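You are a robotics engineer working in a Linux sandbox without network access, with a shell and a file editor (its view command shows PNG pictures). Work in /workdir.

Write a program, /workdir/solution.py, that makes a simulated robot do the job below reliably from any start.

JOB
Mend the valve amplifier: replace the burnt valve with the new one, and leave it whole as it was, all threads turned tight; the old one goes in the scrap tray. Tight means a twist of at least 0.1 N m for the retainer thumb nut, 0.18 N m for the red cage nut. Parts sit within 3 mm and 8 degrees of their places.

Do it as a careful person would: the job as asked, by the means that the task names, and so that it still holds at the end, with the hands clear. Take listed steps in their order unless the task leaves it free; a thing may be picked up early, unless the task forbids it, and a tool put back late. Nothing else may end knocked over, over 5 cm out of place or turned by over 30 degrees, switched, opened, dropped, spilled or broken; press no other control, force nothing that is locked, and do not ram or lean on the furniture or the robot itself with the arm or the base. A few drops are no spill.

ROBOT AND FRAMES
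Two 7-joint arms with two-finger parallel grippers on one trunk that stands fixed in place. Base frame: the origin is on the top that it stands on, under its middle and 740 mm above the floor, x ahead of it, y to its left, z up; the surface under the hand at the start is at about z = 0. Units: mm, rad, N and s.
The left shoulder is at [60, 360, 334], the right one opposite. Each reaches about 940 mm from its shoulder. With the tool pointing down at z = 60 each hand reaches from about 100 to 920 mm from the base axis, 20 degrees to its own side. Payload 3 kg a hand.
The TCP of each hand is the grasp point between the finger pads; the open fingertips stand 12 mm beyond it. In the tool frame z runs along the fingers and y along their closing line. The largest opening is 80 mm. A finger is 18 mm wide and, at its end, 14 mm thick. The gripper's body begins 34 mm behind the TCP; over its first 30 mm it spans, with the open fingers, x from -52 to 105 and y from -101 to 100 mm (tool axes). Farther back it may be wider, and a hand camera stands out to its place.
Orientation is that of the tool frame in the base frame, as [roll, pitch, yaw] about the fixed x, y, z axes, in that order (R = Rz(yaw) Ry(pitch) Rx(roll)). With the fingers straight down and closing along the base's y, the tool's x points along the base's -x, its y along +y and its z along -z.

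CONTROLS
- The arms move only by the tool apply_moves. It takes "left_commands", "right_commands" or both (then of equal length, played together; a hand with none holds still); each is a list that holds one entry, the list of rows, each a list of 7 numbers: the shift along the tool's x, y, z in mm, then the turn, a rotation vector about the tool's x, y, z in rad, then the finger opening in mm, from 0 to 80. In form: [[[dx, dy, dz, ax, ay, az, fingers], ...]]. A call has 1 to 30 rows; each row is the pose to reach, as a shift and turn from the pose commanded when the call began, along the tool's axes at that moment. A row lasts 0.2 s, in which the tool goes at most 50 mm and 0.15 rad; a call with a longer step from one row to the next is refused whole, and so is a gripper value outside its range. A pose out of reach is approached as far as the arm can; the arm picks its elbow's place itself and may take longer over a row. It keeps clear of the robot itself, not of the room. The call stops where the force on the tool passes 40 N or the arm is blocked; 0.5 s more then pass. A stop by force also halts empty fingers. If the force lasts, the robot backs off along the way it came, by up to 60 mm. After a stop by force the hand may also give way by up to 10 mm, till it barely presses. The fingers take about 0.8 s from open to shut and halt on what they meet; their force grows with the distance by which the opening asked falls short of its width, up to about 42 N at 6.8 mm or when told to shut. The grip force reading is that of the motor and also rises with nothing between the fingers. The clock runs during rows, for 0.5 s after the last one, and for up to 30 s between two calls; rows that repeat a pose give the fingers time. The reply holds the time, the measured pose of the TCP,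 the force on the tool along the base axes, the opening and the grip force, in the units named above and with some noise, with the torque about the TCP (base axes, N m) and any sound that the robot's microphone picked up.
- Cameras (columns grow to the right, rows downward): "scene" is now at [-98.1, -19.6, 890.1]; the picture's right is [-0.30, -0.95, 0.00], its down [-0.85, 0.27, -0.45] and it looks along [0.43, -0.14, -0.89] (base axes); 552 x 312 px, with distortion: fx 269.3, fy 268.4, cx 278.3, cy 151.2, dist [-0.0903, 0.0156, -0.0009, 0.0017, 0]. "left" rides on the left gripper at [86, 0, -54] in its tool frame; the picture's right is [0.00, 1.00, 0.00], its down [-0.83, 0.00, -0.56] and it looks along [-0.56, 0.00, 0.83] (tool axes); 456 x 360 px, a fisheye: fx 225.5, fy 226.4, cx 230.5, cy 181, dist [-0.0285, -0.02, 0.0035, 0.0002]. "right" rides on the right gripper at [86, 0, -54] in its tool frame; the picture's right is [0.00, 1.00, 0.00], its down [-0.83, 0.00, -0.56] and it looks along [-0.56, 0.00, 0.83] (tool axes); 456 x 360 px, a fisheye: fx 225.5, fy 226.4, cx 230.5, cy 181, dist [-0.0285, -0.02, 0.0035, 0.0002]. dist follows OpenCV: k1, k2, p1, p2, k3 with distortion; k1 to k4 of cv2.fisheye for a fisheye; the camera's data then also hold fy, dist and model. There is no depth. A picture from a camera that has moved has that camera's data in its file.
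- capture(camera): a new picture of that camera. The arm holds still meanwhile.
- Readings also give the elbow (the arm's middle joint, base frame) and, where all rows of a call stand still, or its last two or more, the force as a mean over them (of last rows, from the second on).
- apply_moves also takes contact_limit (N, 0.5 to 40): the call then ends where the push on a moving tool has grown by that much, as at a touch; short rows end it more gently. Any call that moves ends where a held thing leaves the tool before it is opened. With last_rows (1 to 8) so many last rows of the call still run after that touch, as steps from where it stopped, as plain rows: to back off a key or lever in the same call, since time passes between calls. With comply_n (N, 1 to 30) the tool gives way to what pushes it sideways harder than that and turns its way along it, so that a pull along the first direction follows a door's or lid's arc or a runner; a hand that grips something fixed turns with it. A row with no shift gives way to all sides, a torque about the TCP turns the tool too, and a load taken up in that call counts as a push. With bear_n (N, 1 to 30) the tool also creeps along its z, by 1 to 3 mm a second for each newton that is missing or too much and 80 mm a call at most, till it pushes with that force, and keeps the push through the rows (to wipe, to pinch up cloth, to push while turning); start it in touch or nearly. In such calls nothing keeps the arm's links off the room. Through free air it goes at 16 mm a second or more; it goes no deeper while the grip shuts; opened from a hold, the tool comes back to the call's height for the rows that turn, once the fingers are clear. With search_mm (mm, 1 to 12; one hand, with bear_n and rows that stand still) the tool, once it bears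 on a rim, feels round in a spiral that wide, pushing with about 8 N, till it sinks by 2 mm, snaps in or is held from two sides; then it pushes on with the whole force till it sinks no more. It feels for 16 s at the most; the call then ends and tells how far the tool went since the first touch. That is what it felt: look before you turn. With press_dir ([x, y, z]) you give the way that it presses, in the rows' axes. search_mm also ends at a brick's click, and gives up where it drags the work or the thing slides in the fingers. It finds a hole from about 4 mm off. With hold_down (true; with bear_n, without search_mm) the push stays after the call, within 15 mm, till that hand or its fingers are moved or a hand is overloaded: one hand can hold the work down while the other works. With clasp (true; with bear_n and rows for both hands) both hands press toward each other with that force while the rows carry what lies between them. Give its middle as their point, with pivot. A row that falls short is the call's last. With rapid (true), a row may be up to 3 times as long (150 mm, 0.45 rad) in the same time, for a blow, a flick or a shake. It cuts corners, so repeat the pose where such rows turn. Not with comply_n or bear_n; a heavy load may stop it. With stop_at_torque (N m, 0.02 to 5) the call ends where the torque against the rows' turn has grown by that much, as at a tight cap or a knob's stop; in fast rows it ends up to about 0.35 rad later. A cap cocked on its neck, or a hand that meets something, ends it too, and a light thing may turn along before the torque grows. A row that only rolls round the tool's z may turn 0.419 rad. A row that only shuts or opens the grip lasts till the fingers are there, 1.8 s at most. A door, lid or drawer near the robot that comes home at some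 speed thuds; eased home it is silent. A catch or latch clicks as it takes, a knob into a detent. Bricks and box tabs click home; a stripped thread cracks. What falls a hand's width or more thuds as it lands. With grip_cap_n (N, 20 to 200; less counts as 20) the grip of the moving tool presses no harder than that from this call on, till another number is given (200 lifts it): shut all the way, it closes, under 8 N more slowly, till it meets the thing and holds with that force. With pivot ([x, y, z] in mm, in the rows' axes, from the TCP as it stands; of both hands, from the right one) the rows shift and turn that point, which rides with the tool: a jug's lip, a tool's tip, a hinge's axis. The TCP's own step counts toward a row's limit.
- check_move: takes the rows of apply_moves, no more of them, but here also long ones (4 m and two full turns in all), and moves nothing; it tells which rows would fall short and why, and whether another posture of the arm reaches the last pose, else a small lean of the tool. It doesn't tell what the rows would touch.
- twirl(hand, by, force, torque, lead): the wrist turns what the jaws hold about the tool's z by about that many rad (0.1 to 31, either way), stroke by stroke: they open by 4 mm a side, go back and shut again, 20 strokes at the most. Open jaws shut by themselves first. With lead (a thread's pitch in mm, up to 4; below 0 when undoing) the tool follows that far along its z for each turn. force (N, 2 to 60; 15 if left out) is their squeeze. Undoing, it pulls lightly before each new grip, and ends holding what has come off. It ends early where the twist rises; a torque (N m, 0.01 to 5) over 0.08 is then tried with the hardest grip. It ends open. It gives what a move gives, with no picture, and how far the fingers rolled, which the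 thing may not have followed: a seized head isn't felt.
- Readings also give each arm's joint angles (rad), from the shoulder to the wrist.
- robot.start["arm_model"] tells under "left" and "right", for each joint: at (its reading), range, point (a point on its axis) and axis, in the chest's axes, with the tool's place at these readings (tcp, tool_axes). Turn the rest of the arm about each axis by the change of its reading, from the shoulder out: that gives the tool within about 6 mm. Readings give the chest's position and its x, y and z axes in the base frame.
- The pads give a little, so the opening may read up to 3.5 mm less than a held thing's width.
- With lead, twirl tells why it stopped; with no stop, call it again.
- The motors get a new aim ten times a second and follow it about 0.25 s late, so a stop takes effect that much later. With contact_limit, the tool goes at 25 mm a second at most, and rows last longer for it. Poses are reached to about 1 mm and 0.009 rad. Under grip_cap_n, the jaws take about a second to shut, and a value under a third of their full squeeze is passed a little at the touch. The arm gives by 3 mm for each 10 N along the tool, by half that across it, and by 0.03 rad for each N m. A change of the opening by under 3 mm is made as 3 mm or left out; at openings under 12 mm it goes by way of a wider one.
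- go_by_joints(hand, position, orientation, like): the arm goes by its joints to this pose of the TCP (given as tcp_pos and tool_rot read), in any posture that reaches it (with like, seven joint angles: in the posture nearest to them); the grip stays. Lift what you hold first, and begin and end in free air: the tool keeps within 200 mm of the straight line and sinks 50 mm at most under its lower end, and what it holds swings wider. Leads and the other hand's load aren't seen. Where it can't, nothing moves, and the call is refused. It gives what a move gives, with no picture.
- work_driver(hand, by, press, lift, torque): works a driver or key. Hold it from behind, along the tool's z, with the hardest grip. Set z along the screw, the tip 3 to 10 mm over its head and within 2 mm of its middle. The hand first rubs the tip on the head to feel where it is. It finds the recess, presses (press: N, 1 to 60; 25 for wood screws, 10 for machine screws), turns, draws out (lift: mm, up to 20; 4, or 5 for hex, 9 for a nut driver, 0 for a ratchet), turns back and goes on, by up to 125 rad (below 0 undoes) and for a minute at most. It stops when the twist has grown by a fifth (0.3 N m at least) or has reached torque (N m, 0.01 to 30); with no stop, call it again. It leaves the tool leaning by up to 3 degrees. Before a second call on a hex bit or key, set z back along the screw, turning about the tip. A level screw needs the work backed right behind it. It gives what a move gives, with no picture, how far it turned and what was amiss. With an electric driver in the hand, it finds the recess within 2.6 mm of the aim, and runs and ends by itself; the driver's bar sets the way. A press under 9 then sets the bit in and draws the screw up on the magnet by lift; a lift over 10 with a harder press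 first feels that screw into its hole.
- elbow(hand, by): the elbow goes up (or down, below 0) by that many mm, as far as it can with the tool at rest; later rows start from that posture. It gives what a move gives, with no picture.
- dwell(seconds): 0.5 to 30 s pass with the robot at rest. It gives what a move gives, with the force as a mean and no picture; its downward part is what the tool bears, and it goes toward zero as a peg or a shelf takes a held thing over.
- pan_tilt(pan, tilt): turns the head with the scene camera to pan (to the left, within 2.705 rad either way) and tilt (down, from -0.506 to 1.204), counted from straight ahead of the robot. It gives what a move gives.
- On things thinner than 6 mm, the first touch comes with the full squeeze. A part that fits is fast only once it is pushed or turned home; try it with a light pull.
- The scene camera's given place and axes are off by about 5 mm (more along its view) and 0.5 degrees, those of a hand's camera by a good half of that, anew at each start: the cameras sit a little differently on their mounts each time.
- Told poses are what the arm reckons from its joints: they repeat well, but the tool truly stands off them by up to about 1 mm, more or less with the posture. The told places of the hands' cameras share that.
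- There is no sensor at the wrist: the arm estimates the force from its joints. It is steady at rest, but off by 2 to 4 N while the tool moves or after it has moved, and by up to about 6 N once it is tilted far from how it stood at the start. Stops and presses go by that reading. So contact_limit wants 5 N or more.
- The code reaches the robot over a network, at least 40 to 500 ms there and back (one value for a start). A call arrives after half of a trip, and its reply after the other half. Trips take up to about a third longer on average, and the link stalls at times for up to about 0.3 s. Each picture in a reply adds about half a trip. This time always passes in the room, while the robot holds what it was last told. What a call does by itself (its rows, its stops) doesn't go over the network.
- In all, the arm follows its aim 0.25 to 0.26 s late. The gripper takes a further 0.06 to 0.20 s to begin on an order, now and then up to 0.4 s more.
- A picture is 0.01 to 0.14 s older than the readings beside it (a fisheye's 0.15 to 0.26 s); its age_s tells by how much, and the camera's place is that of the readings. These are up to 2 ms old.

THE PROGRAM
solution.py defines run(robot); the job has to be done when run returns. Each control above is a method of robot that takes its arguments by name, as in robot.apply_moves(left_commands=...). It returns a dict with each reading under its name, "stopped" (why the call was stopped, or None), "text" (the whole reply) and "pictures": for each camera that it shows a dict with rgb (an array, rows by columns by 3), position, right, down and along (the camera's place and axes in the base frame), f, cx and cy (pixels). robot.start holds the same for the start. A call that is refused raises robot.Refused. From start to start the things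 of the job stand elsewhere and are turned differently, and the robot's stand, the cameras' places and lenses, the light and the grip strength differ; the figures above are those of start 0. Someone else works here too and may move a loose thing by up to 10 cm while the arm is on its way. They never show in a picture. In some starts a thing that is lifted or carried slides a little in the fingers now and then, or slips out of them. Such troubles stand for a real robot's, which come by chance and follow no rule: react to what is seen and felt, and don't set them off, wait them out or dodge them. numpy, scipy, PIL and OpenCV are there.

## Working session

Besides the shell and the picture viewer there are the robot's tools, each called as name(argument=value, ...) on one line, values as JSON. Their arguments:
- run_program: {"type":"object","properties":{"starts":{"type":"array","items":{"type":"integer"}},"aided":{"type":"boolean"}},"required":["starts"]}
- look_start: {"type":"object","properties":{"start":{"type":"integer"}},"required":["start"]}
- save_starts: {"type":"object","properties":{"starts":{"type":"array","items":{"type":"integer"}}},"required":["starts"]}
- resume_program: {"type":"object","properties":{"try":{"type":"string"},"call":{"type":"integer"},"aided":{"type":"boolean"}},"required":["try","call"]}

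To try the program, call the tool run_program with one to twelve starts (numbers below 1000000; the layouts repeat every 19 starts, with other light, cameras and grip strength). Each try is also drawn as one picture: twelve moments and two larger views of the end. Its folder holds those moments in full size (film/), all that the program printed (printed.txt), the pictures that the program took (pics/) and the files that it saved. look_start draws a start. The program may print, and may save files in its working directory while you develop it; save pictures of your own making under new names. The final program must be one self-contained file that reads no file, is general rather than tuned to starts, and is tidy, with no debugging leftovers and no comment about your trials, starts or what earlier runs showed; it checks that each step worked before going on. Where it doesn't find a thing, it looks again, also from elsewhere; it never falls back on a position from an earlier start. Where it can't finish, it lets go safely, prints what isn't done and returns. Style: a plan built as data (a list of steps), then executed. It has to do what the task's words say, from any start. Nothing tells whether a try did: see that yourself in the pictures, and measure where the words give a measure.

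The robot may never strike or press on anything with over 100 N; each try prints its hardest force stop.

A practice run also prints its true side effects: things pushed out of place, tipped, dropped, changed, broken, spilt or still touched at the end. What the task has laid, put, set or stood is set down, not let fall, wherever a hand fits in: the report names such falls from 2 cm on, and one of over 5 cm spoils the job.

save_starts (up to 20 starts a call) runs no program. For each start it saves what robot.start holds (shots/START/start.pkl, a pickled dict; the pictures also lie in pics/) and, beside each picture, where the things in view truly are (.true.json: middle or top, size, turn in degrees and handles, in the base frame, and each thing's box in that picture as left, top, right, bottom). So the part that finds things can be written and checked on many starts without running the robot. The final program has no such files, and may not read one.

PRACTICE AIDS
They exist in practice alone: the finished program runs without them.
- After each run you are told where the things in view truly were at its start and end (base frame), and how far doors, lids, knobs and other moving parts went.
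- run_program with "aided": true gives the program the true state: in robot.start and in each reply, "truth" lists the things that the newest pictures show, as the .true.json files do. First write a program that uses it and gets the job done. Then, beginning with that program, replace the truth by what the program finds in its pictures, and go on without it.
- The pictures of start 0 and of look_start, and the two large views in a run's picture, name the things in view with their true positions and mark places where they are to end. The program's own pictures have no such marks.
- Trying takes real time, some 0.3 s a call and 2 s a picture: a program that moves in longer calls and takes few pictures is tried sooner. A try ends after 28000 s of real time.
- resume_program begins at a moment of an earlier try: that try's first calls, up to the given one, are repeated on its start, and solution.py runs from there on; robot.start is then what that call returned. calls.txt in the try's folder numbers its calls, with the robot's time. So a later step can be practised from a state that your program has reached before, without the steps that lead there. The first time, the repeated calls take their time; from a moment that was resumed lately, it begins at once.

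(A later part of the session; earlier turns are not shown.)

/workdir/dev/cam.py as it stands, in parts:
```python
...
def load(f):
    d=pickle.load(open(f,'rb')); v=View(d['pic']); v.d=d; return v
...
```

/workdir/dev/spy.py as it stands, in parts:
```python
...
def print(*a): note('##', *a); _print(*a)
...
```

```bash
cd /workdir; cat src/f_job.py
```

```text
# ---------------------------------------------------------------- the work

class Job(Bench):
    """The steps. Each one can be begun again after a mishap, from the state that things are then in."""

    SOCKET_YAW = rad(-52)           # the hand's yaw at the socket, between the studs and clear of the post
    MEETING = vec(450, 0, 400)      # the tips of a valve's pins while it changes hands
    UPRIGHT = np.array([UP, (-1, 0, 0), (0, -1, 0)]).T
    HOLDER_AXES = np.array([-UP, (-1, 0, 0), (0, 1, 0)]).T
    HOLDER_JOINTS = [0.63, -0.26, -0.14, 2.61, 1.92, 1.2, -2.43]

    # ---- taking and setting down

    def close_on(self, thing, position, width, squeeze):
        """From a pose just short of a thing, go in carefully and grip it."""
        hand = self.left
        hand.settle(hand.aim, hand.aim_axes)
        if hand.feel(position, step=3.5) and np.linalg.norm(hand.pos - position) > 2.5:
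            hand.go(position, step=2.5, contact_limit=6)
            if np.linalg.norm(hand.pos - position) > 2.5:
                raise Trouble(f"the fingers meet something on their way to the {thing.name}")
        if not hand.grip(width, squeeze):
            raise Trouble(f"the {thing.name} is not between the fingers")

    def lift(self, thing, height):
        self.load = thing
        self.left.go(self.left.aim + UP * height, step=5)

    def release(self, gap, retreat):
        self.left.resync()
        self.left.fingers(gap)
        self.load = None
        self.left.back_off(retreat, step=12)

    def handiest_yaw(self, part, position, yaw):
        """The first of the hand's yaws at a part that leaves it room."""
        obstacles = self.obstacles(but=part)
        return max((way for way in part.hand_yaws(yaw) if self.left.can_turn_to(way, position)),
                   key=lambda way: min(10, clearance(position, pointing_down(way), part.gap, obstacles)))

    def park(self, part):
        """Stand the part in the hand on a free place of the table."""
        hand = self.left
        for _ in range(3):
            spot, yaw = self.free_spot(part.parking, part.size, part)
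            yaw = self.handiest_yaw(part, level(spot, part.standing), yaw)
            self.move(level(spot, part.standing + 25), pointing_down(yaw))
            hand.feel(level(spot, part.standing - 1.5))
            if hand.pos[2] < part.standing + 12:
                part.lying = level(spot, part.height), yaw
                self.release(part.gap, part.top + 25)
                return
            self.room[apart(self.table.points, spot) < 40] = 0
        raise Trouble(f"there is no free place for the {part.name}")

    def take(self, part):
        """Pick a part up from the table, after a last look that it is still there."""
        hand = self.left
        for _ in range(3):
            self.locate(part)
            place, yaw = part.lying
            position = place - UP * part.top
            hand.opening = part.gap
            self.move(place + UP * 20, pointing_down(self.handiest_yaw(part, position, yaw)))
            if any(apart(seen, place) < 8 for seen, _ in self.sight(part, self.view(), place, 12, rad(4))):
                break
        self.close_on(part, position, part.size[1], part.squeeze)
        self.lift(part, 25)

    def lower_onto(self, goal, axes, press):
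        """Lower the load onto a post or into a socket. Returns whether it had to feel for the way."""
        hand = self.left
        self.move(level(goal, max(goal[2] + 22, self.floor()(goal, axes))), axes)
        hand.settle(level(goal, hand.aim[2]), axes)
        if not hand.feel(goal + UP * 20, step=5):
            hand.settle(goal + UP * 20, axes)
        hand.feel(goal - UP * 1.5)
        if hand.pos[2] < goal[2] + 2.5:
            return False
        hand.play([[0] * 7] * 3, bear_n=press, search_mm=4)
        return True

    # ---- cage and retainer

    def lift_off(self, name):
        cover = self.parts[name]
        if not cover.lying:
            self.left.opening = cover.gap
            self.move(self.at(0, cover.seat, 195), pointing_down(self.yaw - rad(90)))
            self.close_on(cover, self.at(0, cover.seat, cover.seated), cover.size[1], cover.squeeze)
            self.lift(cover, 40)
            self.park(cover)
        self.locate(cover)

    def put_back(self, name):
        cover = self.parts[name]
        self.take(cover)
        self.lower_onto(self.at(0, cover.seat, cover.seated), pointing_down(self.yaw - rad(90)), 7)
        if self.left.pos[2] > cover.seated + 4:
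            raise Trouble(f"the {name} does not go down into its place")
        cover.lying = None
        self.release(cover.gap, 50)

    # ---- nuts

    def sweep(self, nut):
        low, high = self.left.yaw_range(self.at(0, nut.seat))
        return (max(low, self.yaw + nut.sweep[0]), min(high, self.yaw + nut.sweep[1])) if nut.sweep else (low, high)

    def grip_on_thread(self, nut, yaw, squeeze):
        top = self.centre_on(nut)
        self.left.opening = nut.gap
        self.move(top + UP * 22, pointing_down(yaw))
        self.close_on(nut, level(top, max(nut.lowest, nut.on_thread)), nut.size[1], squeeze)

    def turn_nut(self, nut, start, end, squeeze):
        hand = self.left
        hand.wind_back(start, nut.gap, max(nut.lowest, nut.on_thread))
        if not hand.grip(nut.size[1], squeeze):
            raise Trouble(f"the {nut.name} is not between the fingers")
        hand.roll_to(end)
        nut.undone += end - start

    def comes_up(self):
        """Pull lightly on the nut in the fingers. If its thread holds it, ease off again."""
        hand = self.left
        start, goal = hand.aim, hand.pos + UP * 3.5
        hand.go(start + UP * 3.5)
        if hand.pos[2] > goal[2] - 1.3 and not hand.feel(start + UP * 12):
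            return True
        hand.go(start)
        return False

    def undo(self, name):
        nut = self.parts[name]
        if not nut.lying:
            low, high = self.sweep(nut)
            self.grip_on_thread(nut, low, nut.squeeze)
            while not (nut.undone > 4.5 * TURN and self.comes_up()):
                if nut.undone > 10 * TURN:
                    nut.undone = 0.0
                    raise Trouble(f"the {name} does not come off")
                self.turn_nut(nut, low, high, nut.squeeze if nut.undone else HARDEST)
            self.lift(nut, 10)
            self.park(nut)
        self.locate(nut)

    def start_thread(self, nut):
        hand, (_, high) = self.left, self.sweep(nut)
        self.take(nut)
        goal = self.at(0, nut.seat, nut.on_thread)
        felt_about = self.lower_onto(goal, pointing_down(high), 6)
        if not (felt_about and hand.pos[2] < goal[2] + 2):
            hand.go(hand.pos - UP * 1.5)
            hand.roll_to(high - rad(110))
            if self.comes_up():
                raise Trouble(f"the {nut.name} does not take its thread")
            nut.undone -= rad(110)
        nut.lying = None
        self.release(nut.gap, 25)

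    def tighten(self, nut):
        """Turn a nut on by short strokes till the twist is well over the one asked for.
        If the fingers slip before that, a smaller margin has to do."""
        hand, slips = self.left, 0
        for _ in range(22):
            hand.wind_back(self.yaw - rad(45), nut.gap, max(nut.lowest, nut.on_thread))
            tight, seated = hand.twirl(1.4, nut.tight * (1.3 if slips < 2 else 1.1), nut.pitch)
            nut.undone = max(0, nut.undone - 1.4)
            slips += seated
            if tight:
                return
        raise Trouble(f"the {nut.name} does not come tight")

    def do_up(self, name):
        nut = self.parts[name]
        if nut.lying:
            self.start_thread(nut)
        low, high = self.sweep(nut)
        self.grip_on_thread(nut, high, 20)
        while nut.undone > 0.85 * TURN:
            self.turn_nut(nut, high, max(low, high - nut.undone + 0.8 * TURN), 20)
        self.tighten(nut)
        nut.undone = 0.0
        self.left.back_off(30)

    # ---- valves

    def first_reached(self, valve, grips):
        """The first of the grips that the wrist and the arm allow, with the pose just short of it."""
        poses = [(grip, *grip.pose(*valve.frame())) for grip in grips]
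        poses = [pose for pose in poses if self.left.can_turn_to(swing_and_yaw(pose[2])[1], pose[1])]
        for grip, position, axes in poses[:10]:
            if self.can_move(position, axes):
                return grip
        return None

    def approach_valve(self, valve, grip):
        position, axes = grip.pose(*valve.frame())
        self.left.opening = grip.gap
        self.move(position - (36 - grip.short) * axes[:, 2], axes)
        return position

    def draw_out(self, valve, obstacles):
        """Pinch a hemmed-in valve high up and draw it along the table into the open."""
        hand = self.left
        pinches = (side_grips(valve, obstacles, (23,), (0, 10, 15, 19.5), 1.5)
                   + side_grips(valve, obstacles, (50, 64), (10, 14, 17), 1.5))
        pinch = self.first_reached(valve, pinches)
        shifts = ways_out(valve, pinch, obstacles) if pinch else []
        if not shifts:
            raise Trouble(f"there is no room for the fingers at the {valve.name}")
        position = self.approach_valve(valve, pinch)
        hand.settle(hand.aim, hand.aim_axes)
        hand.feel(position)
        hand.fingers(pinch.chord - 3.5, grip_cap_n=20)
        hand.feel(position + shifts[0] + UP, step=4, limit=12)
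        valve.lying = valve.lying[0] + level(hand.pos - position, 0), valve.lying[1]
        self.release(pinch.gap, 30)

    def pick_up(self, valve):
        """Take a lying valve by its glass from the side, and change to a grip from its top."""
        for _ in range(4):
            obstacles = self.locate_valve(valve)
            grip = self.first_reached(valve, side_grips(valve, obstacles, (55, 50, 60, 65), (0,), 2.5))
            if grip:
                break
            self.draw_out(valve, obstacles)
        else:
            raise Trouble(f"the {valve.name} does not come into the open")
        self.close_on(valve, self.approach_valve(valve, grip), GLASS, 30)
        self.side_grip = grip
        self.lift(valve, 30)
        self.move(self.MEETING + vec(0, 150, 60), pointing_down(rad(-90)))
        self.left.go(*SideGrip(grip.along, grip.side, 0, 0, grip.short).pose(self.MEETING + vec(0, 90, 0), self.UPRIGHT))
        self.right.fingers(52)
        self.right.swing_to(self.MEETING + vec(0, -60, BASE_GRIP), self.HOLDER_AXES, self.HOLDER_JOINTS)
        self.left.settle(*SideGrip(grip.along, grip.side, grip.pitch, 0, grip.short).pose(self.MEETING, self.UPRIGHT))
        self.hold_base()
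        self.left.fingers(44)
        self.side_grip = None
        self.left.back_off(40, step=15)
        self.point_down()
        self.take_from_top(rad(-180))

    def point_down(self):
        """From a level pose at the meeting place, draw the left hand back and turn its fingers down."""
        self.left.go(level(self.MEETING + vec(0, 90, 0), self.left.aim[2]))
        self.left.go(self.MEETING + vec(0, 120, 130), pointing_down(rad(-20 if self.left.axes[2, 0] > 0 else -135)))

    def hold_base(self):
        self.right.settle(self.MEETING + vec(0, -32, BASE_GRIP), self.HOLDER_AXES)
        self.right.feel(self.MEETING + vec(0, -4, BASE_GRIP), step=4)
        if not self.right.grip(BASE, 30):
            raise Trouble("the right hand misses the valve's base")

    def take_from_top(self, yaw):
        """The left hand takes the upright valve from the right one, which then draws back."""
        position = self.MEETING + UP * TOP_GRIP
        self.left.opening = 42
        self.left.travel(position + UP * 34, pointing_down(yaw), position[2] + 50)
        self.close_on(self.load, position, GLASS, HARDEST)
        self.right.fingers(52)
        self.right.back_off(45, step=15)

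    def mark_seen_by_left(self):
        """The mark's heading, counted from the left hand's yaw, as that hand's camera shows it."""
        mark = find_mark(self.view(), self.left.pos - UP * TOP_GRIP, rad(70))
        return None if mark is None else wrap(mark - self.left.yaw)

    def mark_seen_by_right(self):
        low, high = self.left.yaw_range(self.MEETING)
        for yaw in np.linspace(low, high, 6):
            self.left.roll_to(yaw)
            mark = find_mark(View(self.right.picture()), self.MEETING, rad(48))
            if mark is not None:
                return wrap(mark - yaw)
        return None

    def turn_mark(self):
        """Change the grip until the mark will face the amplifier's front. Returns the hand's yaw for that."""
        hand, wanted = self.left, math.pi - self.SOCKET_YAW
        low, high = hand.yaw_range(self.MEETING)
        for _ in range(4):
            mark = self.mark_seen_by_left()
            if mark is not None and abs(wrap(mark - wanted)) < rad(13):
                return self.yaw + math.pi - mark
            mark = self.mark_seen_by_right() if mark is None else mark
            if mark is None:
                mark = wanted + rad(100)
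            facing = min((rad(90), rad(-90)), key=lambda way: abs(wrap(way - mark - (low + high) / 2)))
            hand.roll_to(wrap(facing - mark, (low + high) / 2))
            self.hold_base()
            hand.fingers(42)
            hand.back_off(34, step=12)
            self.take_from_top(facing - wanted)
        raise Trouble("the valve's mark is not found")

    def rest_right(self):
        if self.right.pos[1] > -300:
            self.right.go(level(self.MEETING + vec(0, -130, 0), self.right.aim[2]))
            self.right.swing_to(*self.RIGHT_REST)

    def lay_down(self, valve, floor):
        """Lay a valve that is held from its top: slanted far over, pins first."""
        hand, slant, obstacles, poses = self.left, rad(54), self.obstacles(), []
        for yaw in np.radians(np.arange(-30, 121, 10)):
            position = (floor + (TOP_GRIP * math.sin(slant) - 38) * heading(yaw)
                        + (TOP_GRIP * math.cos(slant) + 7) * UP)
            axes = pointing_down(yaw, slant)
            room = (min(30, clearance(position, axes, 44, obstacles[obstacles[:, 2] > 35]))
                    + 3 * min(3, clearance(position, axes, 44, obstacles)))
            poses.append((room - abs(yaw - rad(45)), yaw, position, axes))
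        for _, yaw, position, axes in sorted(poses, key=lambda pose: -pose[0]):
            if self.can_move(position, axes):
                break
        else:
            raise Trouble(f"the arm cannot lay the {valve.name} down")
        self.move(position + UP * 45, axes)
        hand.feel(position - UP * 5, limit=6)
        if hand.pos[2] > position[2] + 14:
            raise Trouble(f"the {valve.name} meets something on its way down")
        valve.lying = level(floor, 15), yaw
        self.release(44, 35)

    def scrap_burnt_valve(self):
        valve = self.burnt
        if not valve.lying:
            self.left.opening = 42
            self.move(self.at(0, SOCKET, 175), pointing_down(self.yaw + self.SOCKET_YAW))
            self.close_on(valve, self.at(0, SOCKET, SOCKET_GRIP), GLASS, HARDEST)
            self.lift(valve, 35)
        elif apart(valve.lying[0], self.tray) > 35:
            self.pick_up(valve)
            self.rest_right()
        if self.load:
            self.locate_tray()
            self.lay_down(valve, self.tray)
        self.locate_valve(valve)
        if apart(valve.lying[0], self.tray) > 35:
            raise Trouble("the burnt valve lies beside the tray")

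    def fit_new_valve(self):
        hand, goal = self.left, self.at(0, SOCKET, SOCKET_GRIP)
        self.pick_up(self.new)
        yaw = self.turn_mark()
        self.rest_right()
        for twist in (0, rad(9), rad(-9)):
            self.lower_onto(goal + UP, pointing_down(yaw + twist), 10)
            if hand.pos[2] < goal[2] + 7:
                hand.play([[0] * 7] * 8, bear_n=30)
                if "snap" in hand.reply["text"] or hand.pos[2] < goal[2] + 0.5:
                    self.new.lying = None
                    self.release(42, 55)
                    return
            hand.go(goal + UP * 40, step=8)
        raise Trouble("the new valve does not go into the socket")

    # ---- mishaps

    def lay_flat(self, hand, valve, grip):
        """Lay a valve that is held from the side back where it lay."""
        position, axes = grip.pose(*valve.frame())
        hand.travel(position + UP * 40, axes, 340)
        hand.feel(position - UP * 2)
        hand.fingers(grip.gap)
        hand.back_off(40)

    def free_hands(self):
        """Set down what is held, or note where it fell, and draw back."""
        left, right, load = self.left, self.right, self.load
        if load and not (left.carried_width or right.carried_width):
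            fell = left.pos
            seat = self.at(0, getattr(load, "seat", SOCKET))
            in_place = apart(fell, seat) < 8 and load is not self.new
            load.lying = None if in_place else (fell, load.lying[1] if load.lying else left.yaw)
        if not left.carried_width:
            left.fingers(min(80, left.read("grip_width") + 12))
            left.back_off(30, step=10)
        if not right.carried_width and right.pos[1] > -300:
            right.fingers(52)
            self.rest_right()
        if left.axes[2, 2] > -0.55 and left.pos[2] > 350:
            self.point_down()
        if isinstance(load, Part) and left.carried_width:
            self.park(load)
        elif left.carried_width and self.side_grip:
            self.lay_flat(left, load, self.side_grip)
        elif left.carried_width and load:
            self.lay_down(load, self.free_spot((150, 470, 0), (85, 32))[0])
        elif right.carried_width:
            left.travel(self.MEETING + vec(0, 200, 130), pointing_down(0), self.MEETING[2] + 130)
            right.swing_to(*self.RIGHT_REST)
            self.lay_flat(right, load, SideGrip(BASE_GRIP, -1, 0, 0, 4))
            right.travel(*self.RIGHT_REST[:2], 400)
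        elif left.carried_width:
            self.release(left.read("grip_width") + 12, 30)
        self.load = self.side_grip = None

    def draw_back(self):
        self.left.go(level(self.left.aim, max(self.left.aim[2], 330)))

    def attempt(self, step, *names):
        """Do a step, and after a mishap do it again. Returns whether it was done."""
        for self.mishaps in range(4):
            try:
                step(self, *names)
                return True
            except (Trouble, self.robot.Refused) as mishap:
                print(f"Mishap: {mishap}.")
            for _ in range(2):
                try:
                    self.free_hands()
                    break
                except (Trouble, self.robot.Refused) as mishap:
                    print(f"Mishap while freeing the hands: {mishap}.")
        return False


PLAN = [
    ("find the amplifier", Job.find_amplifier),
    ("find the scrap tray and room for the parts", Job.look_round),
    ("undo the red cage nut", Job.undo, "red cage nut"),
    ("lift off the cage", Job.lift_off, "cage"),
    ("find the thumb nuts", Job.square_up),
    ("undo the outer thumb nut", Job.undo, "outer thumb nut"),
    ("undo the inner thumb nut", Job.undo, "inner thumb nut"),
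    ("lift off the retainer", Job.lift_off, "retainer"),
    ("lay the burnt valve in the scrap tray", Job.scrap_burnt_valve),
    ("plug in the new valve", Job.fit_new_valve),
    ("put the retainer back", Job.put_back, "retainer"),
    ("tighten the outer thumb nut", Job.do_up, "outer thumb nut"),
    ("tighten the inner thumb nut", Job.do_up, "inner thumb nut"),
    ("find the thumb nuts again", Job.square_up),
    ("put the cage back", Job.put_back, "cage"),
    ("tighten the red cage nut", Job.do_up, "red cage nut"),
    ("take the hands clear", Job.draw_back),
]


def run(robot):
    job = Job(robot)
    for number, (_, step, *names) in enumerate(PLAN):
        if not job.attempt(step, *names):
            job.attempt(Job.draw_back)
            print("Not done: " + "; ".join(title for title, *_ in PLAN[number:-1]) + ".")
            return
    print("The amplifier is mended.")
```

```bash
cd /workdir; cat dev/spy.py; cat dev/x1.py; cat dev/lg.sh dev/mis.sh; cat dev/lib.py; cat dev/show.py; ls dev runs | head -100; cat dev/fake.py
```

```text
# ---- development only
_SEEN = set()
import re as _re, os as _os, pickle as _pickle, time as _time, sys as _sys, traceback as _tb
_run, _print, _JOB, _TRUTH = run, print, [None], {}
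_LOG = open('log.txt', 'w', buffering=1)
def note(*a): _print(*a, file=_LOG)
def print(*a): note('##', *a); _print(*a)
def _where():
    f, names = _sys._getframe(2), []
    while f:
        n = f.f_code.co_name
        if f.f_code.co_filename == _run.__code__.co_filename and n not in ('play', 'follow', 'run', 'attempt', 'view', 'picture', 'call', '<genexpr>', '<lambda>', 'go'): names.append(n)
        f = f.f_back
    return '.'.join(names[::-1])
def _tell(things):
    return [(t['name'].replace('retainer thumb ', '').replace('valve ', ''), [round(c, 1) for c in t['centre']], round(t['yaw']), t['tilt']) for t in things or [] if 'yaw' in t and 'centre' in t and t['name'] in ('valve cage', 'new valve', 'burnt valve', 'red cage nut', 'retainer thumb nut', 'valve retainer', 'valve holding block', 'valve amplifier', 'leaflet')]
class Spy:
    def __init__(s, robot): s.r, s.start, s.Refused, s.n, s.t = robot, robot.start, robot.Refused, 0, 0
    def __getattr__(s, name):
        def call(**kw):
            w = _where(); s.n += 1
            try: r = getattr(s.r, name)(**kw)
            except s.Refused as e: note(s.n, w, name, 'REFUSED', e); raise
            if name == 'capture':
                pic = r['pictures'][kw['camera']]; J = _JOB[0]
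                for t in r.get('truth') or []: _TRUTH[t['name']] = t
                _pickle.dump({'pic': pic, 'truth': r.get('truth'), 'mount': J.mount, 'where': w, 'post': J.post, 'yaw': J.yaw, 'tcp': J.left.pos, 'axes': J.left.axes}, open('c%04d.pkl' % s.n, 'wb'))
                note(s.n, w, 'PIC', kw['camera'], np.round(pic['position']).tolist()); note('      TRUE', _tell(r.get('truth')))
            elif name == 'check_move':
                if 'short' in r['text']: note(s.n, w, 'CHECK', r['text'][:160])
            else:
                h = 'right' if 'right_commands' in kw or kw.get('hand') == 'right' else 'left'
                ax = Rotation.from_euler('xyz', r[h + '_tool_rot']).as_matrix(); sw, yw = swing_and_yaw(ax)
                opt = {k: v for k, v in kw.items() if 'commands' not in k and k not in ('position', 'orientation', 'like', 'hand')}
                note(s.n, 't%.0f' % r['t'], w, h[0].upper(), r[h + '_tcp_pos'], 'yaw %.0f tilt %.0f' % (math.degrees(yw), math.degrees(np.linalg.norm(sw))), 'F', r[h + '_force'], 'Tz', r[h + '_wrist_torque'][2], 'w', r[h + '_grip_width'], r[h + '_grasp_force'], opt or '', ('STOP ' + r['stopped'][:110]) if r['stopped'] else '', ('HEARD ' + str(r['heard'])) if r.get('heard') else '')
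                extra = [l for l in r['text'].splitlines() if l.strip() and not _re.match(r'^(t|left_[a-z_ ]+|right_[a-z_ ]+|chest [a-z]+|head pan, tilt): ', l)]
                key = _re.sub(r'[-0-9.]+', '#', ' '.join(extra))[:120]
                if key not in _SEEN: _SEEN.add(key); note('      TEXT', ' | '.join(extra)[:400])
            return r
        return call
def _watch(owner, name, show):
    inner = getattr(owner, name) if owner else globals()[name]
    def outer(*a, **k):
        out = inner(*a, **k); note('   >', name, show(out, *a)); return out
    setattr(owner, name, outer) if owner else globals().__setitem__(name, outer)
_r = lambda v: None if v is None else np.round(v, 1).tolist()
_watch(None, 'calibrate', lambda o, *a: (_r(o[0][:3]), _r(np.degrees(o[0][3:]) * 10), _r(o[1])))
_watch(None, 'match_outline', lambda o, *a: (_r(o[0]), _r(math.degrees(o[1])), round(o[2], 2)))
_watch(Nut, 'sightings', lambda o, s, *a: (s.name, [_r(p) for p, _ in o]))
_watch(None, 'find_tray', lambda o, *a: o and _r(o[0]))
_watch(None, 'find_mark', lambda o, *a: None if o is None else round(math.degrees(o)))
_watch(Hand, 'twirl', lambda o, *a: o)
_watch(Job, 'first_reached', lambda o, s, v, g: (len(g), o and (o.along, o.side, round(math.degrees(o.pitch)), round(math.degrees(o.lean)), round(o.short, 1))))
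_watch(None, 'ways_out', lambda o, *a: [_r(s) for s in o[:3]])
_watch(Job, 'square_up', lambda o, s: (_r(s.post), _r(math.degrees(s.yaw))))
def run(robot):
    init = Job.__init__
    def keep(self, r): init(self, r); _JOB[0] = self
    Job.__init__ = keep
    if 'prepare' in globals(): prepare()
    t0 = _time.time()
    try: _run(Spy(robot))
    except Exception: note(_tb.format_exc()); _print('CRASH', _tb.format_exc()[-300:])
    note('real', round(_time.time() - t0))
def prepare():
    inner = Bench.sight_valve
    def sight_valve(self, valve, view, around, reach):
        m, a, s = inner(self, valve, view, around, reach)
        t = _TRUTH.get(valve.name)
        if t:
            c, az = level(t['centre'], 15), rad(t['yaw'] + 88)
            if apart(c, around) < reach * 1.3:
                if apart(c, m) > 6 or abs(wrap(a - az)) > rad(10) or s < 0.39:
                    note('   > OVERRIDE', _r(m), _r(c), round(s, 2)); return c, az, 0.6
            else: return m, a, 0.0
        return m, a, s
    Bench.sight_valve = sight_valve
#!/bin/bash
# lg.sh run from to : compact log between call numbers
awk -v a=$2 -v b=$3 '{ if ($1 ~ /^[0-9]+$/) n=$1+0; if (n>=a && n<=b) print }' /workdir/runs/$1/log.txt | grep -v "^      TRUE" | sed -e 's/np.float64//; s/\.move\.travel/.mv/; s/overlook/ov/; s/fit_new_valve/fnv/; s/scrap_burnt_valve/sbv/; s/locate_valve/lv/; s/valve_guesses/vg/; s/can_move.reaches CHECK left hand would fall short/CHK/; s/STOP stopped in /STOP /; s/(left hand): //; s/the force on the tool changed by as much as was asked.*/touch/; s/; the commanded pose.*//; s/{.contact_limit.: \([0-9]*\)}/CL\1/; s/{.grip_cap_n.: \([0-9]*\)}/cap\1/; s/{.stop_at_torque.: 0.75}//; s/, / /g; s/ tilt 0 / /' | cut -c1-${4:-170}
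#!/bin/bash
# mis.sh run nth before : lines before the nth mishap
awk -v k=${2:-1} -v b=${3:-3} '!/^      TRUE/{l[++n]=$0} /^## Mishap/{c++; if(c==k){for(i=n-b;i<=n;i++) print l[i]; exit}}' /workdir/runs/$1/log.txt | sed -e 's/\.move\b/.mv/; s/overlook/ov/; s/fit_new_valve/fnv/; s/scrap_burnt_valve/sbv/; s/locate_valve/lv/; s/STOP stopped in /STOP /; s/(left hand): //; s/; the commanded pose.*//; s/(the readings.*//; s/{.contact_limit.: \([0-9]*\)}/CL\1/; s/{.grip_cap_n.: \([0-9]*\)}/cap\1/; s/{.stop_at_torque.: 0.75}//; s/, / /g; s/ tilt 0 / /' | cut -c1-${4:-200}
import glob,pickle,sys,time,json
for _f in sorted(glob.glob('/workdir/src/[a-f]_*.py')): exec(compile(open(_f).read(),_f,'exec'))
def ld(f): return pickle.load(open(f,'rb'))
def tr(d,name): return [t for t in d['truth'] or [] if t['name']==name]
import sys,pickle,numpy as np,cv2
from PIL import Image
out,cols,scale=sys.argv[1],int(sys.argv[2]),float(sys.argv[3])
ims=[]
for f in sys.argv[4:]:
    d=pickle.load(open(f,'rb')); im=np.ascontiguousarray(d['pic']['rgb']).astype(np.uint8)
    im=cv2.resize(im,(int(456*scale),int(360*scale)),interpolation=cv2.INTER_CUBIC)
    cv2.putText(im,f.split('/')[-2][:3]+f.split('/')[-2][9:]+' '+f[-8:-4],(3,14),0,0.5,(255,255,0),1); ims.append(im)
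while len(ims)%cols: ims.append(ims[0]*0)
Image.fromarray(np.vstack([np.hstack(ims[i:i+cols]) for i in range(0,len(ims),cols)])).save(out)
dev:
aid.py
cam.py
core.py
e1.py
e2.py
e3.py
e4.py
e5.py
e6.py
e7.py
e8.py
e9.py
fake.py
kin.py
layouts.pkl
lg.sh
lib.py
lib0.py
log.py
m1.png
m2.png
mis.sh
mk.sh
mont.py
mounts011.pkl
o.png
old
ov1.png
ov2.png
overview.py
room.py
show.py
spy.py
t1.py
t10.py
t11.py
t12.py
t13.py
t14.py
t15.py
t16.py
t17.py
t18.py
t19.py
t2.py
t3.py
t4.py
t5.py
t6.py
t7.py
t8.py
t9.py
vis.py
x1.py
x2.py
x3.py

runs:
002_start1
003_start0
004_start0
005_start0
006_start0
006_start2
007_start0
008_start0
009_start0
010_start0
010_start1
010_start2
010_start3
010_start4
010_start5
010_start6
010_start7
010_start8
010_start9
011_start0
011_start1
011_start2
011_start3
011_start4
011_start5
012_start0
013_start0
014_start0
014_start1
014_start12
014_start3
014_start9
015_start12
015_start2
016_start12
016_start4
017_start20
017_start21
017_start23
017_start25
017_start26
"""A stand-in robot without physics: only checks that a program's calls are well formed."""
import pickle, json, numpy as np, sys, os, math, copy
from scipy.spatial.transform import Rotation as Rot
class Refused(Exception): pass
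class Fake:
    Refused=Refused
    def __init__(s,n):
        s.start=pickle.load(open(f'/workdir/shots/{n}/start.pkl','rb')); s.t=0
        s.start['truth']=sum((json.load(open(f'/workdir/shots/{n}/pics/000_{c}.true.json'))['things'] for c in ('scene','left','right')),[])
        s.st={k:v for k,v in s.start.items()}
    def apply_moves(s,left_commands=None,right_commands=None,**kw):
        for h,c in (('left',left_commands),('right',right_commands)):
            if c is None: continue
            rows=np.array(c[0]); assert 1<=len(rows)<=30,len(rows); prev=np.zeros(7); prevR=np.eye(3)
            p=np.array(s.st[h+'_tcp_pos']); R=Rot.from_euler('xyz',s.st[h+'_tool_rot']).as_matrix(); dq=0
            for r in rows:
                Rr=Rot.from_rotvec(r[3:6]).as_matrix(); d=Rot.from_matrix(prevR.T@Rr).as_rotvec(); dq+=d[2]
                assert np.linalg.norm(r[:3]-prev[:3])<=50.01,rows
                assert np.linalg.norm(d)<=0.1501 or (np.linalg.norm(d[:2])<1e-6 and abs(d[2])<=0.419),(d,rows)
                prev=r; prevR=Rr
            s.t+=len(rows)*.2+.7; sg=1 if h=='left' else -1; p2=p+R@r[:3]
            az=lambda p: math.atan2(p[1]-360*sg,p[0]-60)
            q=list(s.st[h+'_joint angles']); q[6]+=sg*(-dq-(az(p2)-az(p))); s.st[h+'_joint angles']=q
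            if not -3.65<q[6]<2.08: print('WRIST',h,q[6])
            s.st[h+'_tcp_pos']=np.round(p2,1).tolist(); s.st[h+'_tool_rot']=Rot.from_matrix(R@Rr).as_euler('xyz').tolist(); s.st[h+'_grip_width']=r[6]
        s.st['t']=round(s.t,1); return dict(s.st)
    def capture(s,camera): return {k:s.st[k] for k in ('pictures','truth','stopped')}
    def dwell(s,seconds): return dict(s.st)
    def go_by_joints(s,hand,position,orientation,like=None):
        s.st[hand+'_tcp_pos']=list(position); s.st[hand+'_tool_rot']=list(orientation); s.st[hand+'_joint angles']=list(like); return dict(s.st)
if __name__=='__main__':
    n=int(sys.argv[1]); os.makedirs(f'/tmp/start{n}',exist_ok=True); os.chdir(f'/tmp/start{n}'); sys.path.insert(0,'/workdir')
    import solution; solution.run(Fake(n))
```

```bash
cd /workdir; diff <(cat dev/old/src_016/f_job.py) src/f_job.py | head -400
```

```text
13,19d12
<     GIVER_JOINTS = {1: [0.24, -0.44, -0.05, 2.7, 1.68, 1.4, 0.86], -1: [0.31, -0.44, -0.12, 2.7, 1.67, 1.38, -2.28]}
<     ABOVE_MEETING = (MEETING + vec(0, 150, 130), pointing_down(math.pi), [0.5, -0.3, 0, 2.0, 0, 1.45, -2.6])
< 
<     def __init__(self, robot):
<         super().__init__(robot)
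<         self.load = None            # the part or valve that is being carried
<         self.side_grip = None       # how the left hand holds a valve, unless from the top
43a37,42
>     def handiest_yaw(self, part, position, yaw):
>         """The first of the hand's yaws at a part that leaves it room."""
>         obstacles = self.obstacles(but=part)
>         return max((way for way in part.hand_yaws(yaw) if self.left.can_turn_to(way, position)),
>                    key=lambda way: min(10, clearance(position, pointing_down(way), part.gap, obstacles)))
> 
49c48,49
<             self.move(level(spot, part.standing + 25), pointing_down(yaw), part.standing)
---
>             yaw = self.handiest_yaw(part, level(spot, part.standing), yaw)
>             self.move(level(spot, part.standing + 25), pointing_down(yaw))
64,66c64
<             position, obstacles = level(place, part.standing), self.obstacles(but=part)
<             ways = [pointing_down(way) for way in part.hand_yaws(yaw) if hand.can_turn_to(way, place)]
<             axes = max(ways, key=lambda way: min(12, clearance(position, way, part.gap, obstacles)))
---
>             position = place - UP * part.top
68,69c66,67
<             self.move(level(place, part.height + 20), axes)
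<             if any(apart(seen, place) < 5 for seen, _ in self.sight(part, self.view(), place, 12, rad(4))):
---
>             self.move(place + UP * 20, pointing_down(self.handiest_yaw(part, position, yaw)))
>             if any(apart(seen, place) < 8 for seen, _ in self.sight(part, self.view(), place, 12, rad(4))):
74c72
<     def lower_onto(self, goal, axes, hanging, press):
---
>     def lower_onto(self, goal, axes, press):
77c75
<         self.move(level(goal, max(goal[2] + 22, 160 + hanging)), axes, hanging)
---
>         self.move(level(goal, max(goal[2] + 22, self.floor()(goal, axes))), axes)
102c100
<         self.lower_onto(self.at(0, cover.seat, cover.seated), pointing_down(self.yaw - rad(90)), cover.standing + 20, 7)
---
>         self.lower_onto(self.at(0, cover.seat, cover.seated), pointing_down(self.yaw - rad(90)), 7)
156c154
<         felt_about = self.lower_onto(goal, pointing_down(high), nut.standing, 6)
---
>         felt_about = self.lower_onto(goal, pointing_down(high), 6)
165a164,176
>     def tighten(self, nut):
>         """Turn a nut on by short strokes till the twist is well over the one asked for.
>         If the fingers slip before that, a smaller margin has to do."""
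>         hand, slips = self.left, 0
>         for _ in range(22):
>             hand.wind_back(self.yaw - rad(45), nut.gap, max(nut.lowest, nut.on_thread))
>             tight, seated = hand.twirl(1.4, nut.tight * (1.3 if slips < 2 else 1.1), nut.pitch)
>             nut.undone = max(0, nut.undone - 1.4)
>             slips += seated
>             if tight:
>                 return
>         raise Trouble(f"the {nut.name} does not come tight")
> 
167,168c178
<         """Run a nut down with a light grip until it meets its seat, then tighten it by short turns."""
<         hand, nut = self.left, self.parts[name]
---
>         nut = self.parts[name]
175,189c185,187
<         start = min(high, self.yaw - rad(55))
<         while True:
<             self.turn_nut(nut, start, start - 1.0, 20)
<             if hand.let_go_twist(nut.gap) > 0.05:
<                 break
<             if nut.undone < -2 * TURN:
<                 nut.undone = 0.0
<                 raise Trouble(f"the {name} does not meet its seat")
<         for count, angle in enumerate(itertools.islice(itertools.cycle((0.2, 0.3, 0.4, 0.5)), 16)):
<             self.turn_nut(nut, start, start - angle, HARDEST)
<             if hand.let_go_twist(nut.gap) > (1.45 if count < 8 else 1.2) * nut.tight:
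<                 nut.undone = 0.0
<                 hand.back_off(30)
<                 return
<         raise Trouble(f"the {name} does not come tight")
---
>         self.tighten(nut)
>         nut.undone = 0.0
>         self.left.back_off(30)
198,199c196
<             route = self.left.route(position, axes, self.safe_height(position, TIP))
<             if self.left.reaches(route):
---
>             if self.can_move(position, axes):
221,224c218,219
<         hand.fingers(0, grip_cap_n=20)
<         hand.go(position + UP * 1.5)
<         hand.feel(position + shifts[0] + UP * 1.5, step=4, limit=10)
<         hand.go(hand.pos - UP * 1.5)
---
>         hand.fingers(pinch.chord - 3.5, grip_cap_n=20)
>         hand.feel(position + shifts[0] + UP, step=4, limit=12)
241,243c236,237
<         self.move(self.MEETING + vec(0, 150, 70), pointing_down(rad(-90)), 45)
<         square = SideGrip(grip.along, grip.side, 0, 0, grip.short).pose(self.MEETING + vec(0, 90, 0), self.UPRIGHT)
<         self.left.swing_to(*square, self.GIVER_JOINTS[grip.side])
---
>         self.move(self.MEETING + vec(0, 150, 60), pointing_down(rad(-90)))
>         self.left.go(*SideGrip(grip.along, grip.side, 0, 0, grip.short).pose(self.MEETING + vec(0, 90, 0), self.UPRIGHT))
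251,252c245
<         self.left.go(*square)
<         self.left.swing_to(*self.ABOVE_MEETING)
---
>         self.point_down()
254a248,252
>     def point_down(self):
>         """From a level pose at the meeting place, draw the left hand back and turn its fingers down."""
>         self.left.go(level(self.MEETING + vec(0, 90, 0), self.left.aim[2]))
>         self.left.go(self.MEETING + vec(0, 120, 130), pointing_down(rad(-20 if self.left.axes[2, 0] > 0 else -135)))
> 
265c263
<         self.left.travel(position + UP * 34, pointing_down(yaw), 0)
---
>         self.left.travel(position + UP * 34, pointing_down(yaw), position[2] + 50)
319c317
<             if self.can_move(position, axes, TOP_GRIP + 40):
---
>             if self.can_move(position, axes):
323c321
<         self.move(position + UP * 45, axes, TOP_GRIP + 40)
---
>         self.move(position + UP * 45, axes)
329d326
<         hand.go(level(hand.aim, 300))
342c339
<             self.locate_tray(TOP_GRIP)
---
>             self.locate_tray()
354c351
<             self.lower_onto(goal + UP, pointing_down(yaw + twist), TOP_GRIP, 10)
---
>             self.lower_onto(goal + UP, pointing_down(yaw + twist), 10)
389,390c386
<             left.go(level(self.MEETING + vec(0, 100, 0), left.aim[2]))
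<             left.swing_to(*self.ABOVE_MEETING)
---
>             self.point_down()
398c394
<             left.travel(*self.ABOVE_MEETING[:2], 0)
---
>             left.travel(self.MEETING + vec(0, 200, 130), pointing_down(0), self.MEETING[2] + 130)
411c407
<         for _ in range(4):
---
>         for self.mishaps in range(4):
```

```bash
cd /workdir; ls runs/017_start28 | grep -v pkl; ls runs/017_start28/film; python3 - <<'E'
import pickle
L=pickle.load(open('dev/layouts.pkl','rb'))
print(type(L), len(L))
k=list(L)[0] if isinstance(L,dict) else 0
print(L[k])
E
cat dev/t18.py
```

```text
calls.txt
film
film.png
log.txt
pics
printed.txt
solution.py
00_0s.png
01_42s.png
02_82s.png
03_149s.png
04_210s.png
05_293s.png
06_408s.png
07_569s.png
08_742s.png
09_923s.png
10_1088s.png
11_1265s.png
<class 'dict'> 19
(array([304., -88.]), (79, -232, -68), {'valve cage': {'name': 'valve cage', 'centre': [304.0, -88.0, 107.0], 'size': [224.0, 54.0, 109.0], 'yaw': -90.0, 'tilt': 0, 'foot_top_z': [52.0, 161.0], 'box': [28, -60, 214, 31]}, 'new valve': {'name': 'new valve', 'centre': [383.0, -320.0, 15.0], 'size': [32.0, 32.0, 85.0], 'yaw': -158.0, 'tilt': 93, 'foot_top_z': [-8.0, 38.0], 'box': [36, 20, 72, 58]}, 'red cage nut': {'name': 'red cage nut', 'centre': [304.0, -88.0, 170.0], 'size': [28.0, 28.0, 17.0], 'yaw': -90.0, 'tilt': 0, 'foot_top_z': [161.0, 178.0]}, 'burnt valve': {'name': 'burnt valve', 'centre': [304.0, -153.0, 96.0], 'size': [32.0, 32.0, 85.0], 'yaw': -90.0, 'tilt': 0, 'foot_top_z': [53.0, 139.0], 'box': [75, -35, 117, -5]}, 'leaflet': {'name': 'leaflet', 'centre': [599.0, -154.0, 133.0], 'size': [420.0, 193.0, 265.0], 'yaw': -87.0, 'tilt': 0, 'foot_top_z': [0.0, 265.0], 'box': [1, 55, 234, 256]}, 'valve amplifier': {'name': 'valve amplifier', 'centre': [349.0,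 -90.0, 87.0], 'size': [250.0, 175.0, 174.0], 'yaw': -90.0, 'tilt': 0, 'foot_top_z': [0.0, 174.0], 'box': [36, -60, 224, 70]}, 'red bar magnet': {'name': 'red bar magnet', 'centre': [421.0, -433.0, 13.0], 'size': [74.0, 11.0, 10.0], 'yaw': -90.0, 'tilt': 0, 'foot_top_z': [8.0, 18.0], 'box': [17, 61, 38, 78]}, 'valve holding block': {'name': 'valve holding block', 'centre': [316.0, -295.0, 11.0], 'size': [60.0, 60.0, 21.0], 'yaw': -90.0, 'tilt': 0, 'foot_top_z': [0.0, 21.0], 'box': [33, -18, 93, 40]}, 'brass base plate': {'name': 'brass base plate', 'centre': [348.0, -485.0, 31.0], 'size': [144.0, 50.0, 32.0], 'yaw': -90.0, 'tilt': 0, 'foot_top_z': [15.0, 47.0], 'box': [12, 24, 41, 62]}})
exec(open('dev/lib.py').read())
sys.path.insert(0,'dev'); from fake import Fake
class F2(Fake):
    def check_move(s,**k): return {'text':''}
L=pickle.load(open('dev/layouts.pkl','rb'))
def block(t,top=None):
    sx,sy,sz=t['size']; return solid((-sx/2,sx/2),(-sy/2,sy/2),top or t['foot_top_z'][1])@turn(UP*rad(t['yaw'])).T+level(t['centre'],0)
for k in (0,1,3,5,7,9,14):
    N,(dx,dy,az),T=L[k]
    r=F2(k); r.start['stopped']=None; r.st['stopped']=None; r.st['text']=''
    J=Job(r); J.post=level(N,0)
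    lf=T['leaflet']; a=rad(lf['yaw']+90); c=level(lf['centre'],0)
    feet=np.array([c-96*heading(a)+s*heading(a+rad(90)) for s in range(-210,211,10)])
    J.leaflets=columns(feet,265,0.33*heading(0))
    out=[]
    for name,z in (('red cage nut',203),('cage',185),('outer thumb nut',185),('retainer',187)):
        p=J.parts[name]; J.load=None
        J.move(J.at(0,p.seat,z),pointing_down(rad(-90))); J.load=p; J.left.opening=0
        rec=[]; f=J.left.follow
        J.left.follow=lambda poses,**o:(rec.append(poses),f(poses,**o))[1]
        spot=J.at(*p.parking[:2])
        while apart(spot,SHOULDERS['left'])<305: spot[0]+=15
        t0=time.time(); J.move(level(spot,p.standing+25),pointing_down(rad(-90))); J.left.follow=f
        P=np.array([q for q,_ in rec[0]]); out.append((name[:5],len(P),int(P[:,2].max()),int(P[:,2].mean()),int(apart(P,SHOULDERS['left']).min()),round(time.time()-t0,2)))
        p.lying=(level(spot,p.height),rad(-90))
    print(k,N,out)
```

View /workdir/runs/017_start28/film.png

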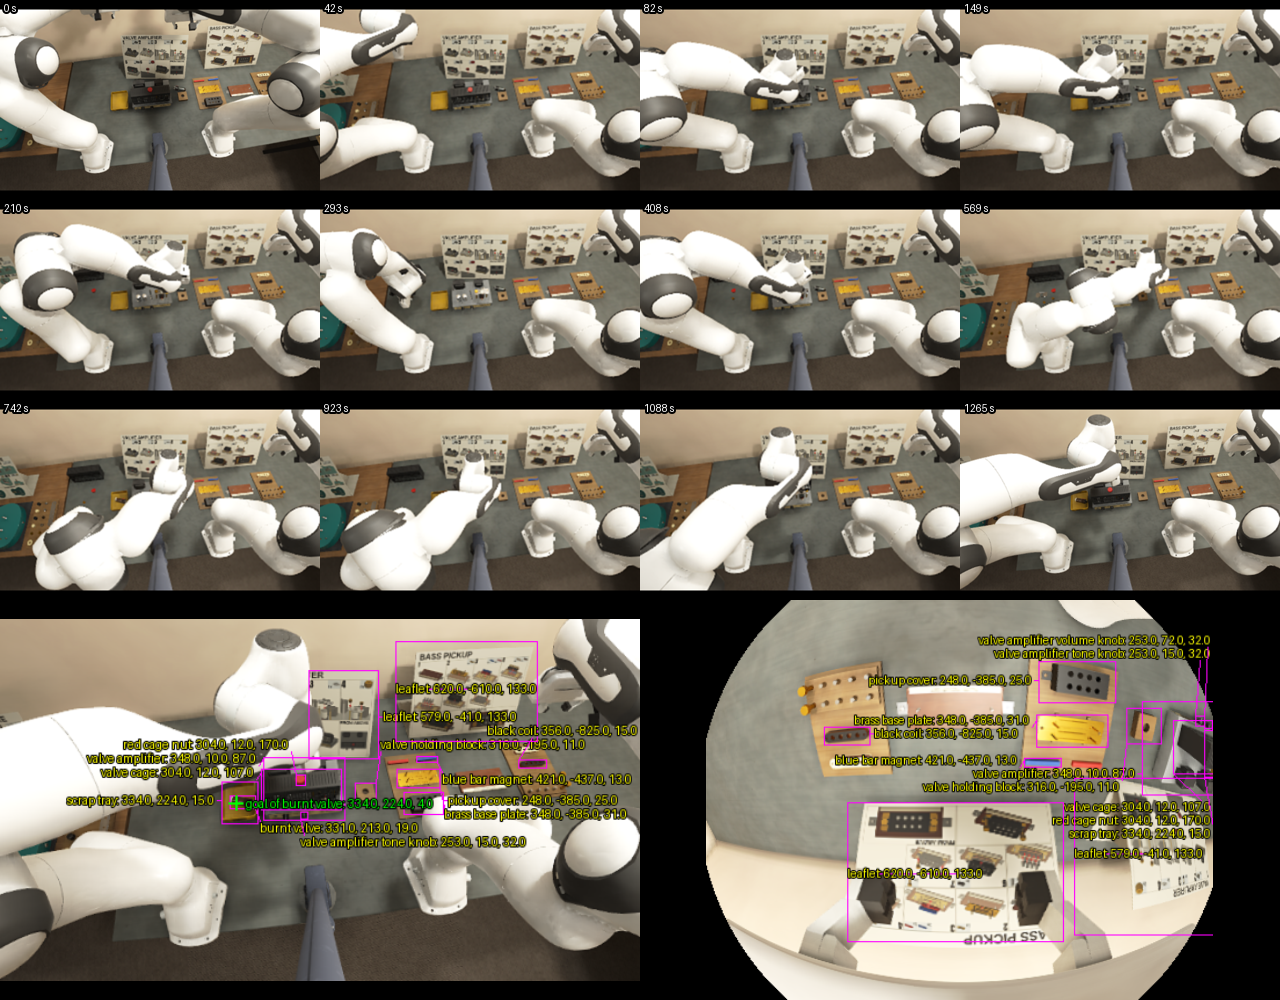

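```bash
cd /workdir; python3 - <<'E'
import pickle
L=pickle.load(open('dev/layouts.pkl','rb'))
for k in sorted(L):
    N,v,T=L[k]
    print(k,N,v,[ (n.split()[-1],[round(a-b) for a,b in zip(t['centre'][:2],N)],round(t['yaw'])) for n,t in T.items() if n not in('valve cage','red cage nut','burnt valve','valve amplifier','new valve')])
E
```

```text
0 [304. -88.] (79, -232, -68) [('leaflet', [295, -66], -87), ('magnet', [117, -345], -90), ('block', [12, -207], -90), ('plate', [44, -397], -90)]
1 [254. 112.] (-28, -229, 200) [('leaflet', [263, 1], -94), ('tray', [11, 277], -87)]
2 [304.  12.] (41, -263, 7) [('leaflet', [314, 107], -91), ('magnet', [117, -345], -90), ('tray', [13, 236], -89), ('block', [12, -207], -90), ('plate', [44, -397], -90), ('magnet', [117, -449], -90), ('board', [27, -397], -90)]
3 [304. -88.] (-99, -54, -39) [('leaflet', [282, -9], -99), ('magnet', [117, -345], -90), ('block', [12, -207], -90), ('plate', [44, -397], -90), ('magnet', [117, -449], -90), ('board', [27, -397], -90), ('cover', [-56, -397], -90)]
4 [304. -38.] (-92, -75, 10) [('leaflet', [286, 41], -87), ('magnet', [117, -345], -90), ('magnet', [117, -449], -90), ('plate', [44, -397], -90)]
5 [254.  12.] (-24, -261, 180) [('leaflet', [261, -25], -90), ('tray', [55, 255], -55)]
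6 [304. -38.] (10, -176, 260) [('leaflet', [276, -70], -86), ('magnet', [117, -345], -90), ('magnet', [117, -449], -90), ('tray', [57, 258], -112), ('plate', [44, -397], -90)]
7 [254. -38.] (160, -196, 97) [('magnet', [117, -345], -90), ('leaflet', [307, 40], -93), ('block', [99, -207], -99), ('magnet', [117, -449], -90), ('plate', [44, -397], -90), ('board', [27, -397], -90), ('cover', [-56, -397], -90)]
8 [304.  62.] (-91, -180, 192) [('leaflet', [309, -44], -89), ('magnet', [117, -345], -90), ('magnet', [117, -449], -90), ('plate', [44, -397], -90), ('board', [27, -397], -90)]
9 [304.  12.] (70, -196, 258) [('leaflet', [275, -53], -97), ('magnet', [117, -345], -90), ('magnet', [117, -449], -90), ('block', [12, -207], -90), ('plate', [44, -397], -90)]
10 [304.  12.] (25, -179, 3) [('leaflet', [277, -43], -95), ('block', [81, -233], -112), ('magnet', [117, -345], -90), ('plate', [44, -397], -90), ('magnet', [117, -449], -90), ('board', [27, -397], -90)]
11 [254. -38.] (85, -238, 102) [('leaflet', [295, 65], -86), ('tray', [52, 269], -82), ('magnet', [117, -345], -90)]
12 [304.  12.] (-78, -26, 82) [('leaflet', [286, -58], -84)]
13 [254. 112.] (-111, -54, 6) [('leaflet', [298, 111], -91), ('tray', [69, 262], -128)]
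14 [254. -38.] (-102, -20, -68) [('leaflet', [280, -93], -91), ('magnet', [117, -345], -90)]
15 [304.  12.] (41, -266, 13) [('leaflet', [276, -61], -92), ('magnet', [117, -345], -90), ('magnet', [117, -449], -90), ('tray', [31, 274], -69), ('plate', [44, -397], -90), ('block', [12, -207], -90), ('board', [27, -397], -90)]Traceback (most recent call last):
  File "<stdin>", line 5, in <module>
KeyError: 'yaw'
```

```bash
cd /workdir; for s in 20 27 34; do echo == $s; dev/mis.sh 017_start$s 1 4 260; done; echo == 29; grep -n "put_back.take\|put_back.lower" runs/017_start29/log.txt | head -3
```

```text
== 20
13 t28 find_amplifier.travel L [253.9 115.7 215.5] yaw 178 F [-1.8 -1.0 -0.5] Tz 0.13 w 80.0 0.0   
14 find_amplifier PIC left [341.0 114.0 270.0]
15 t31 find_amplifier.travel L [222.6 132.7 215.1] yaw 164 tilt 8 F [-0.2 0.2 -0.9] Tz 0.03 w 80.0 0.1   
      TEXT left hand out of reach approached as far as the arm can: row 6 (row 6: the arm would meet the robot's body; short by 10.0 mm and 0.087 rad) | left joints allow a turn about the tool's z of: [0.0 -3.665]
## Mishap: the left arm falls short.
== 27
239 undo.locate.ov PIC left [332.0 508.0 195.0]
   > sightings ('inner thumb nut' [[333.8 508.0 13.5]])
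240 t449 lift_off.mv L [331.7 424.5 119.3] yaw -90 tilt 15 F [-0.2 0.1 1.1] Tz -0.17 w 47.5 0.1   
      TEXT left hand out of reach approached as far as the arm can: row 3 (row 3: the arm would meet the robot's body; short by 20.0 mm and 0.017 rad) | left joints allow a turn about the tool's z of: [0.0 -2.967]
## Mishap: the left arm falls short.
== 34
295 t596 fnv.pick_up.back_off L [449.6 48.0 465.1] yaw 90 tilt 90 F [-1.3 2.2 -0.2] Tz -0.19 w 43.8 0.0   
296 t597 fnv.pick_up.point_down L [449.7 89.9 464.9] yaw 90 tilt 90 F [-0.6 1.7 -1.1] Tz -0.05 w 43.8 0.1   
297 t598 fnv.pick_up.point_down L [448.7 89.6 465.9] yaw 87 tilt 89 F [-0.2 2.8 -0.5] Tz -0.16 w 43.8 0.0   
      TEXT left hand out of reach approached as far as the arm can: row 1 (row 1: joint 5 6 at its end (1 is at the shoulder); short by 4.0 mm and 0.105 rad) | left joints allow a turn about the tool's z of: [2.094 -3.665]
## Mishap: the left arm falls short.
== 29
388:336 t668 put_back.take.locate.overlook.move L [362.6, 451.8, 80.5] yaw -135 tilt 15 F [-1.1, 1.5, -3.5] Tz 0.04 w 41.6 0.0   
389:337 put_back.take.locate.overlook PIC left [411.0, 500.0, 156.0]
392:338 t672 put_back.take.move L [411.2, 500.4, 15.2] yaw -90 tilt 0 F [-0.9, 1.2, -0.7] Tz 0.21 w 47.7 0.0   
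```

```bash
cd /workdir; cat dev/kin.py | head -60
```

```text
import pickle, numpy as np, math
from scipy.spatial.transform import Rotation as Rot
from scipy.optimize import least_squares
AM=pickle.load(open('/workdir/shots/0/start.pkl','rb'))['arm_model']
def fk(h,q):
    m=AM[h]; R=np.eye(3); t=np.zeros(3); pts=[]
    for i in range(7):
        a=np.array(m['axis'][i]); a=a/np.linalg.norm(a); p=np.array(m['point'][i])
        pts.append(R@p+t+[0,0,333.9])
        Ri=Rot.from_rotvec(a*(q[i]-m['at'][i])).as_matrix()
        t=t+R@(p-Ri@p); R=R@Ri
    return R@np.array(m['tcp'])+t+[0,0,333.9], R@np.array(m['tool_axes']).T, pts
def ik(h,p,R,q0,w=0.002):
    rg=np.array(AM[h]['range']); q0=np.clip(q0,rg[:,0]+.01,rg[:,1]-.01)
    def f(q):
        a,b,_=fk(h,q); return np.r_[(a-p)/300,Rot.from_matrix(R.T@b).as_rotvec(),w*(q-q0)]
    r=least_squares(f,q0,bounds=(rg[:,0],rg[:,1])); return r.x, np.linalg.norm(r.fun[:6])
def rz(a): return Rot.from_rotvec([0,0,a]).as_matrix()
def ry(a): return Rot.from_rotvec([0,a,0]).as_matrix()
def rx(a): return Rot.from_rotvec([a,0,0]).as_matrix()
DOWN = np.diag([-1.0, 1.0, -1.0]); D=math.radians
def down(yaw=0.0,pitch=0.0): return rz(yaw)@ry(pitch)@DOWN
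def guess(h,p,yaw):
    s=1 if h=='left' else -1
    az=math.atan2(p[1]-360*s,p[0]-60)
    return np.array([-s*az,0,0,2.3,0,0.8,s*(yaw-az)])
```

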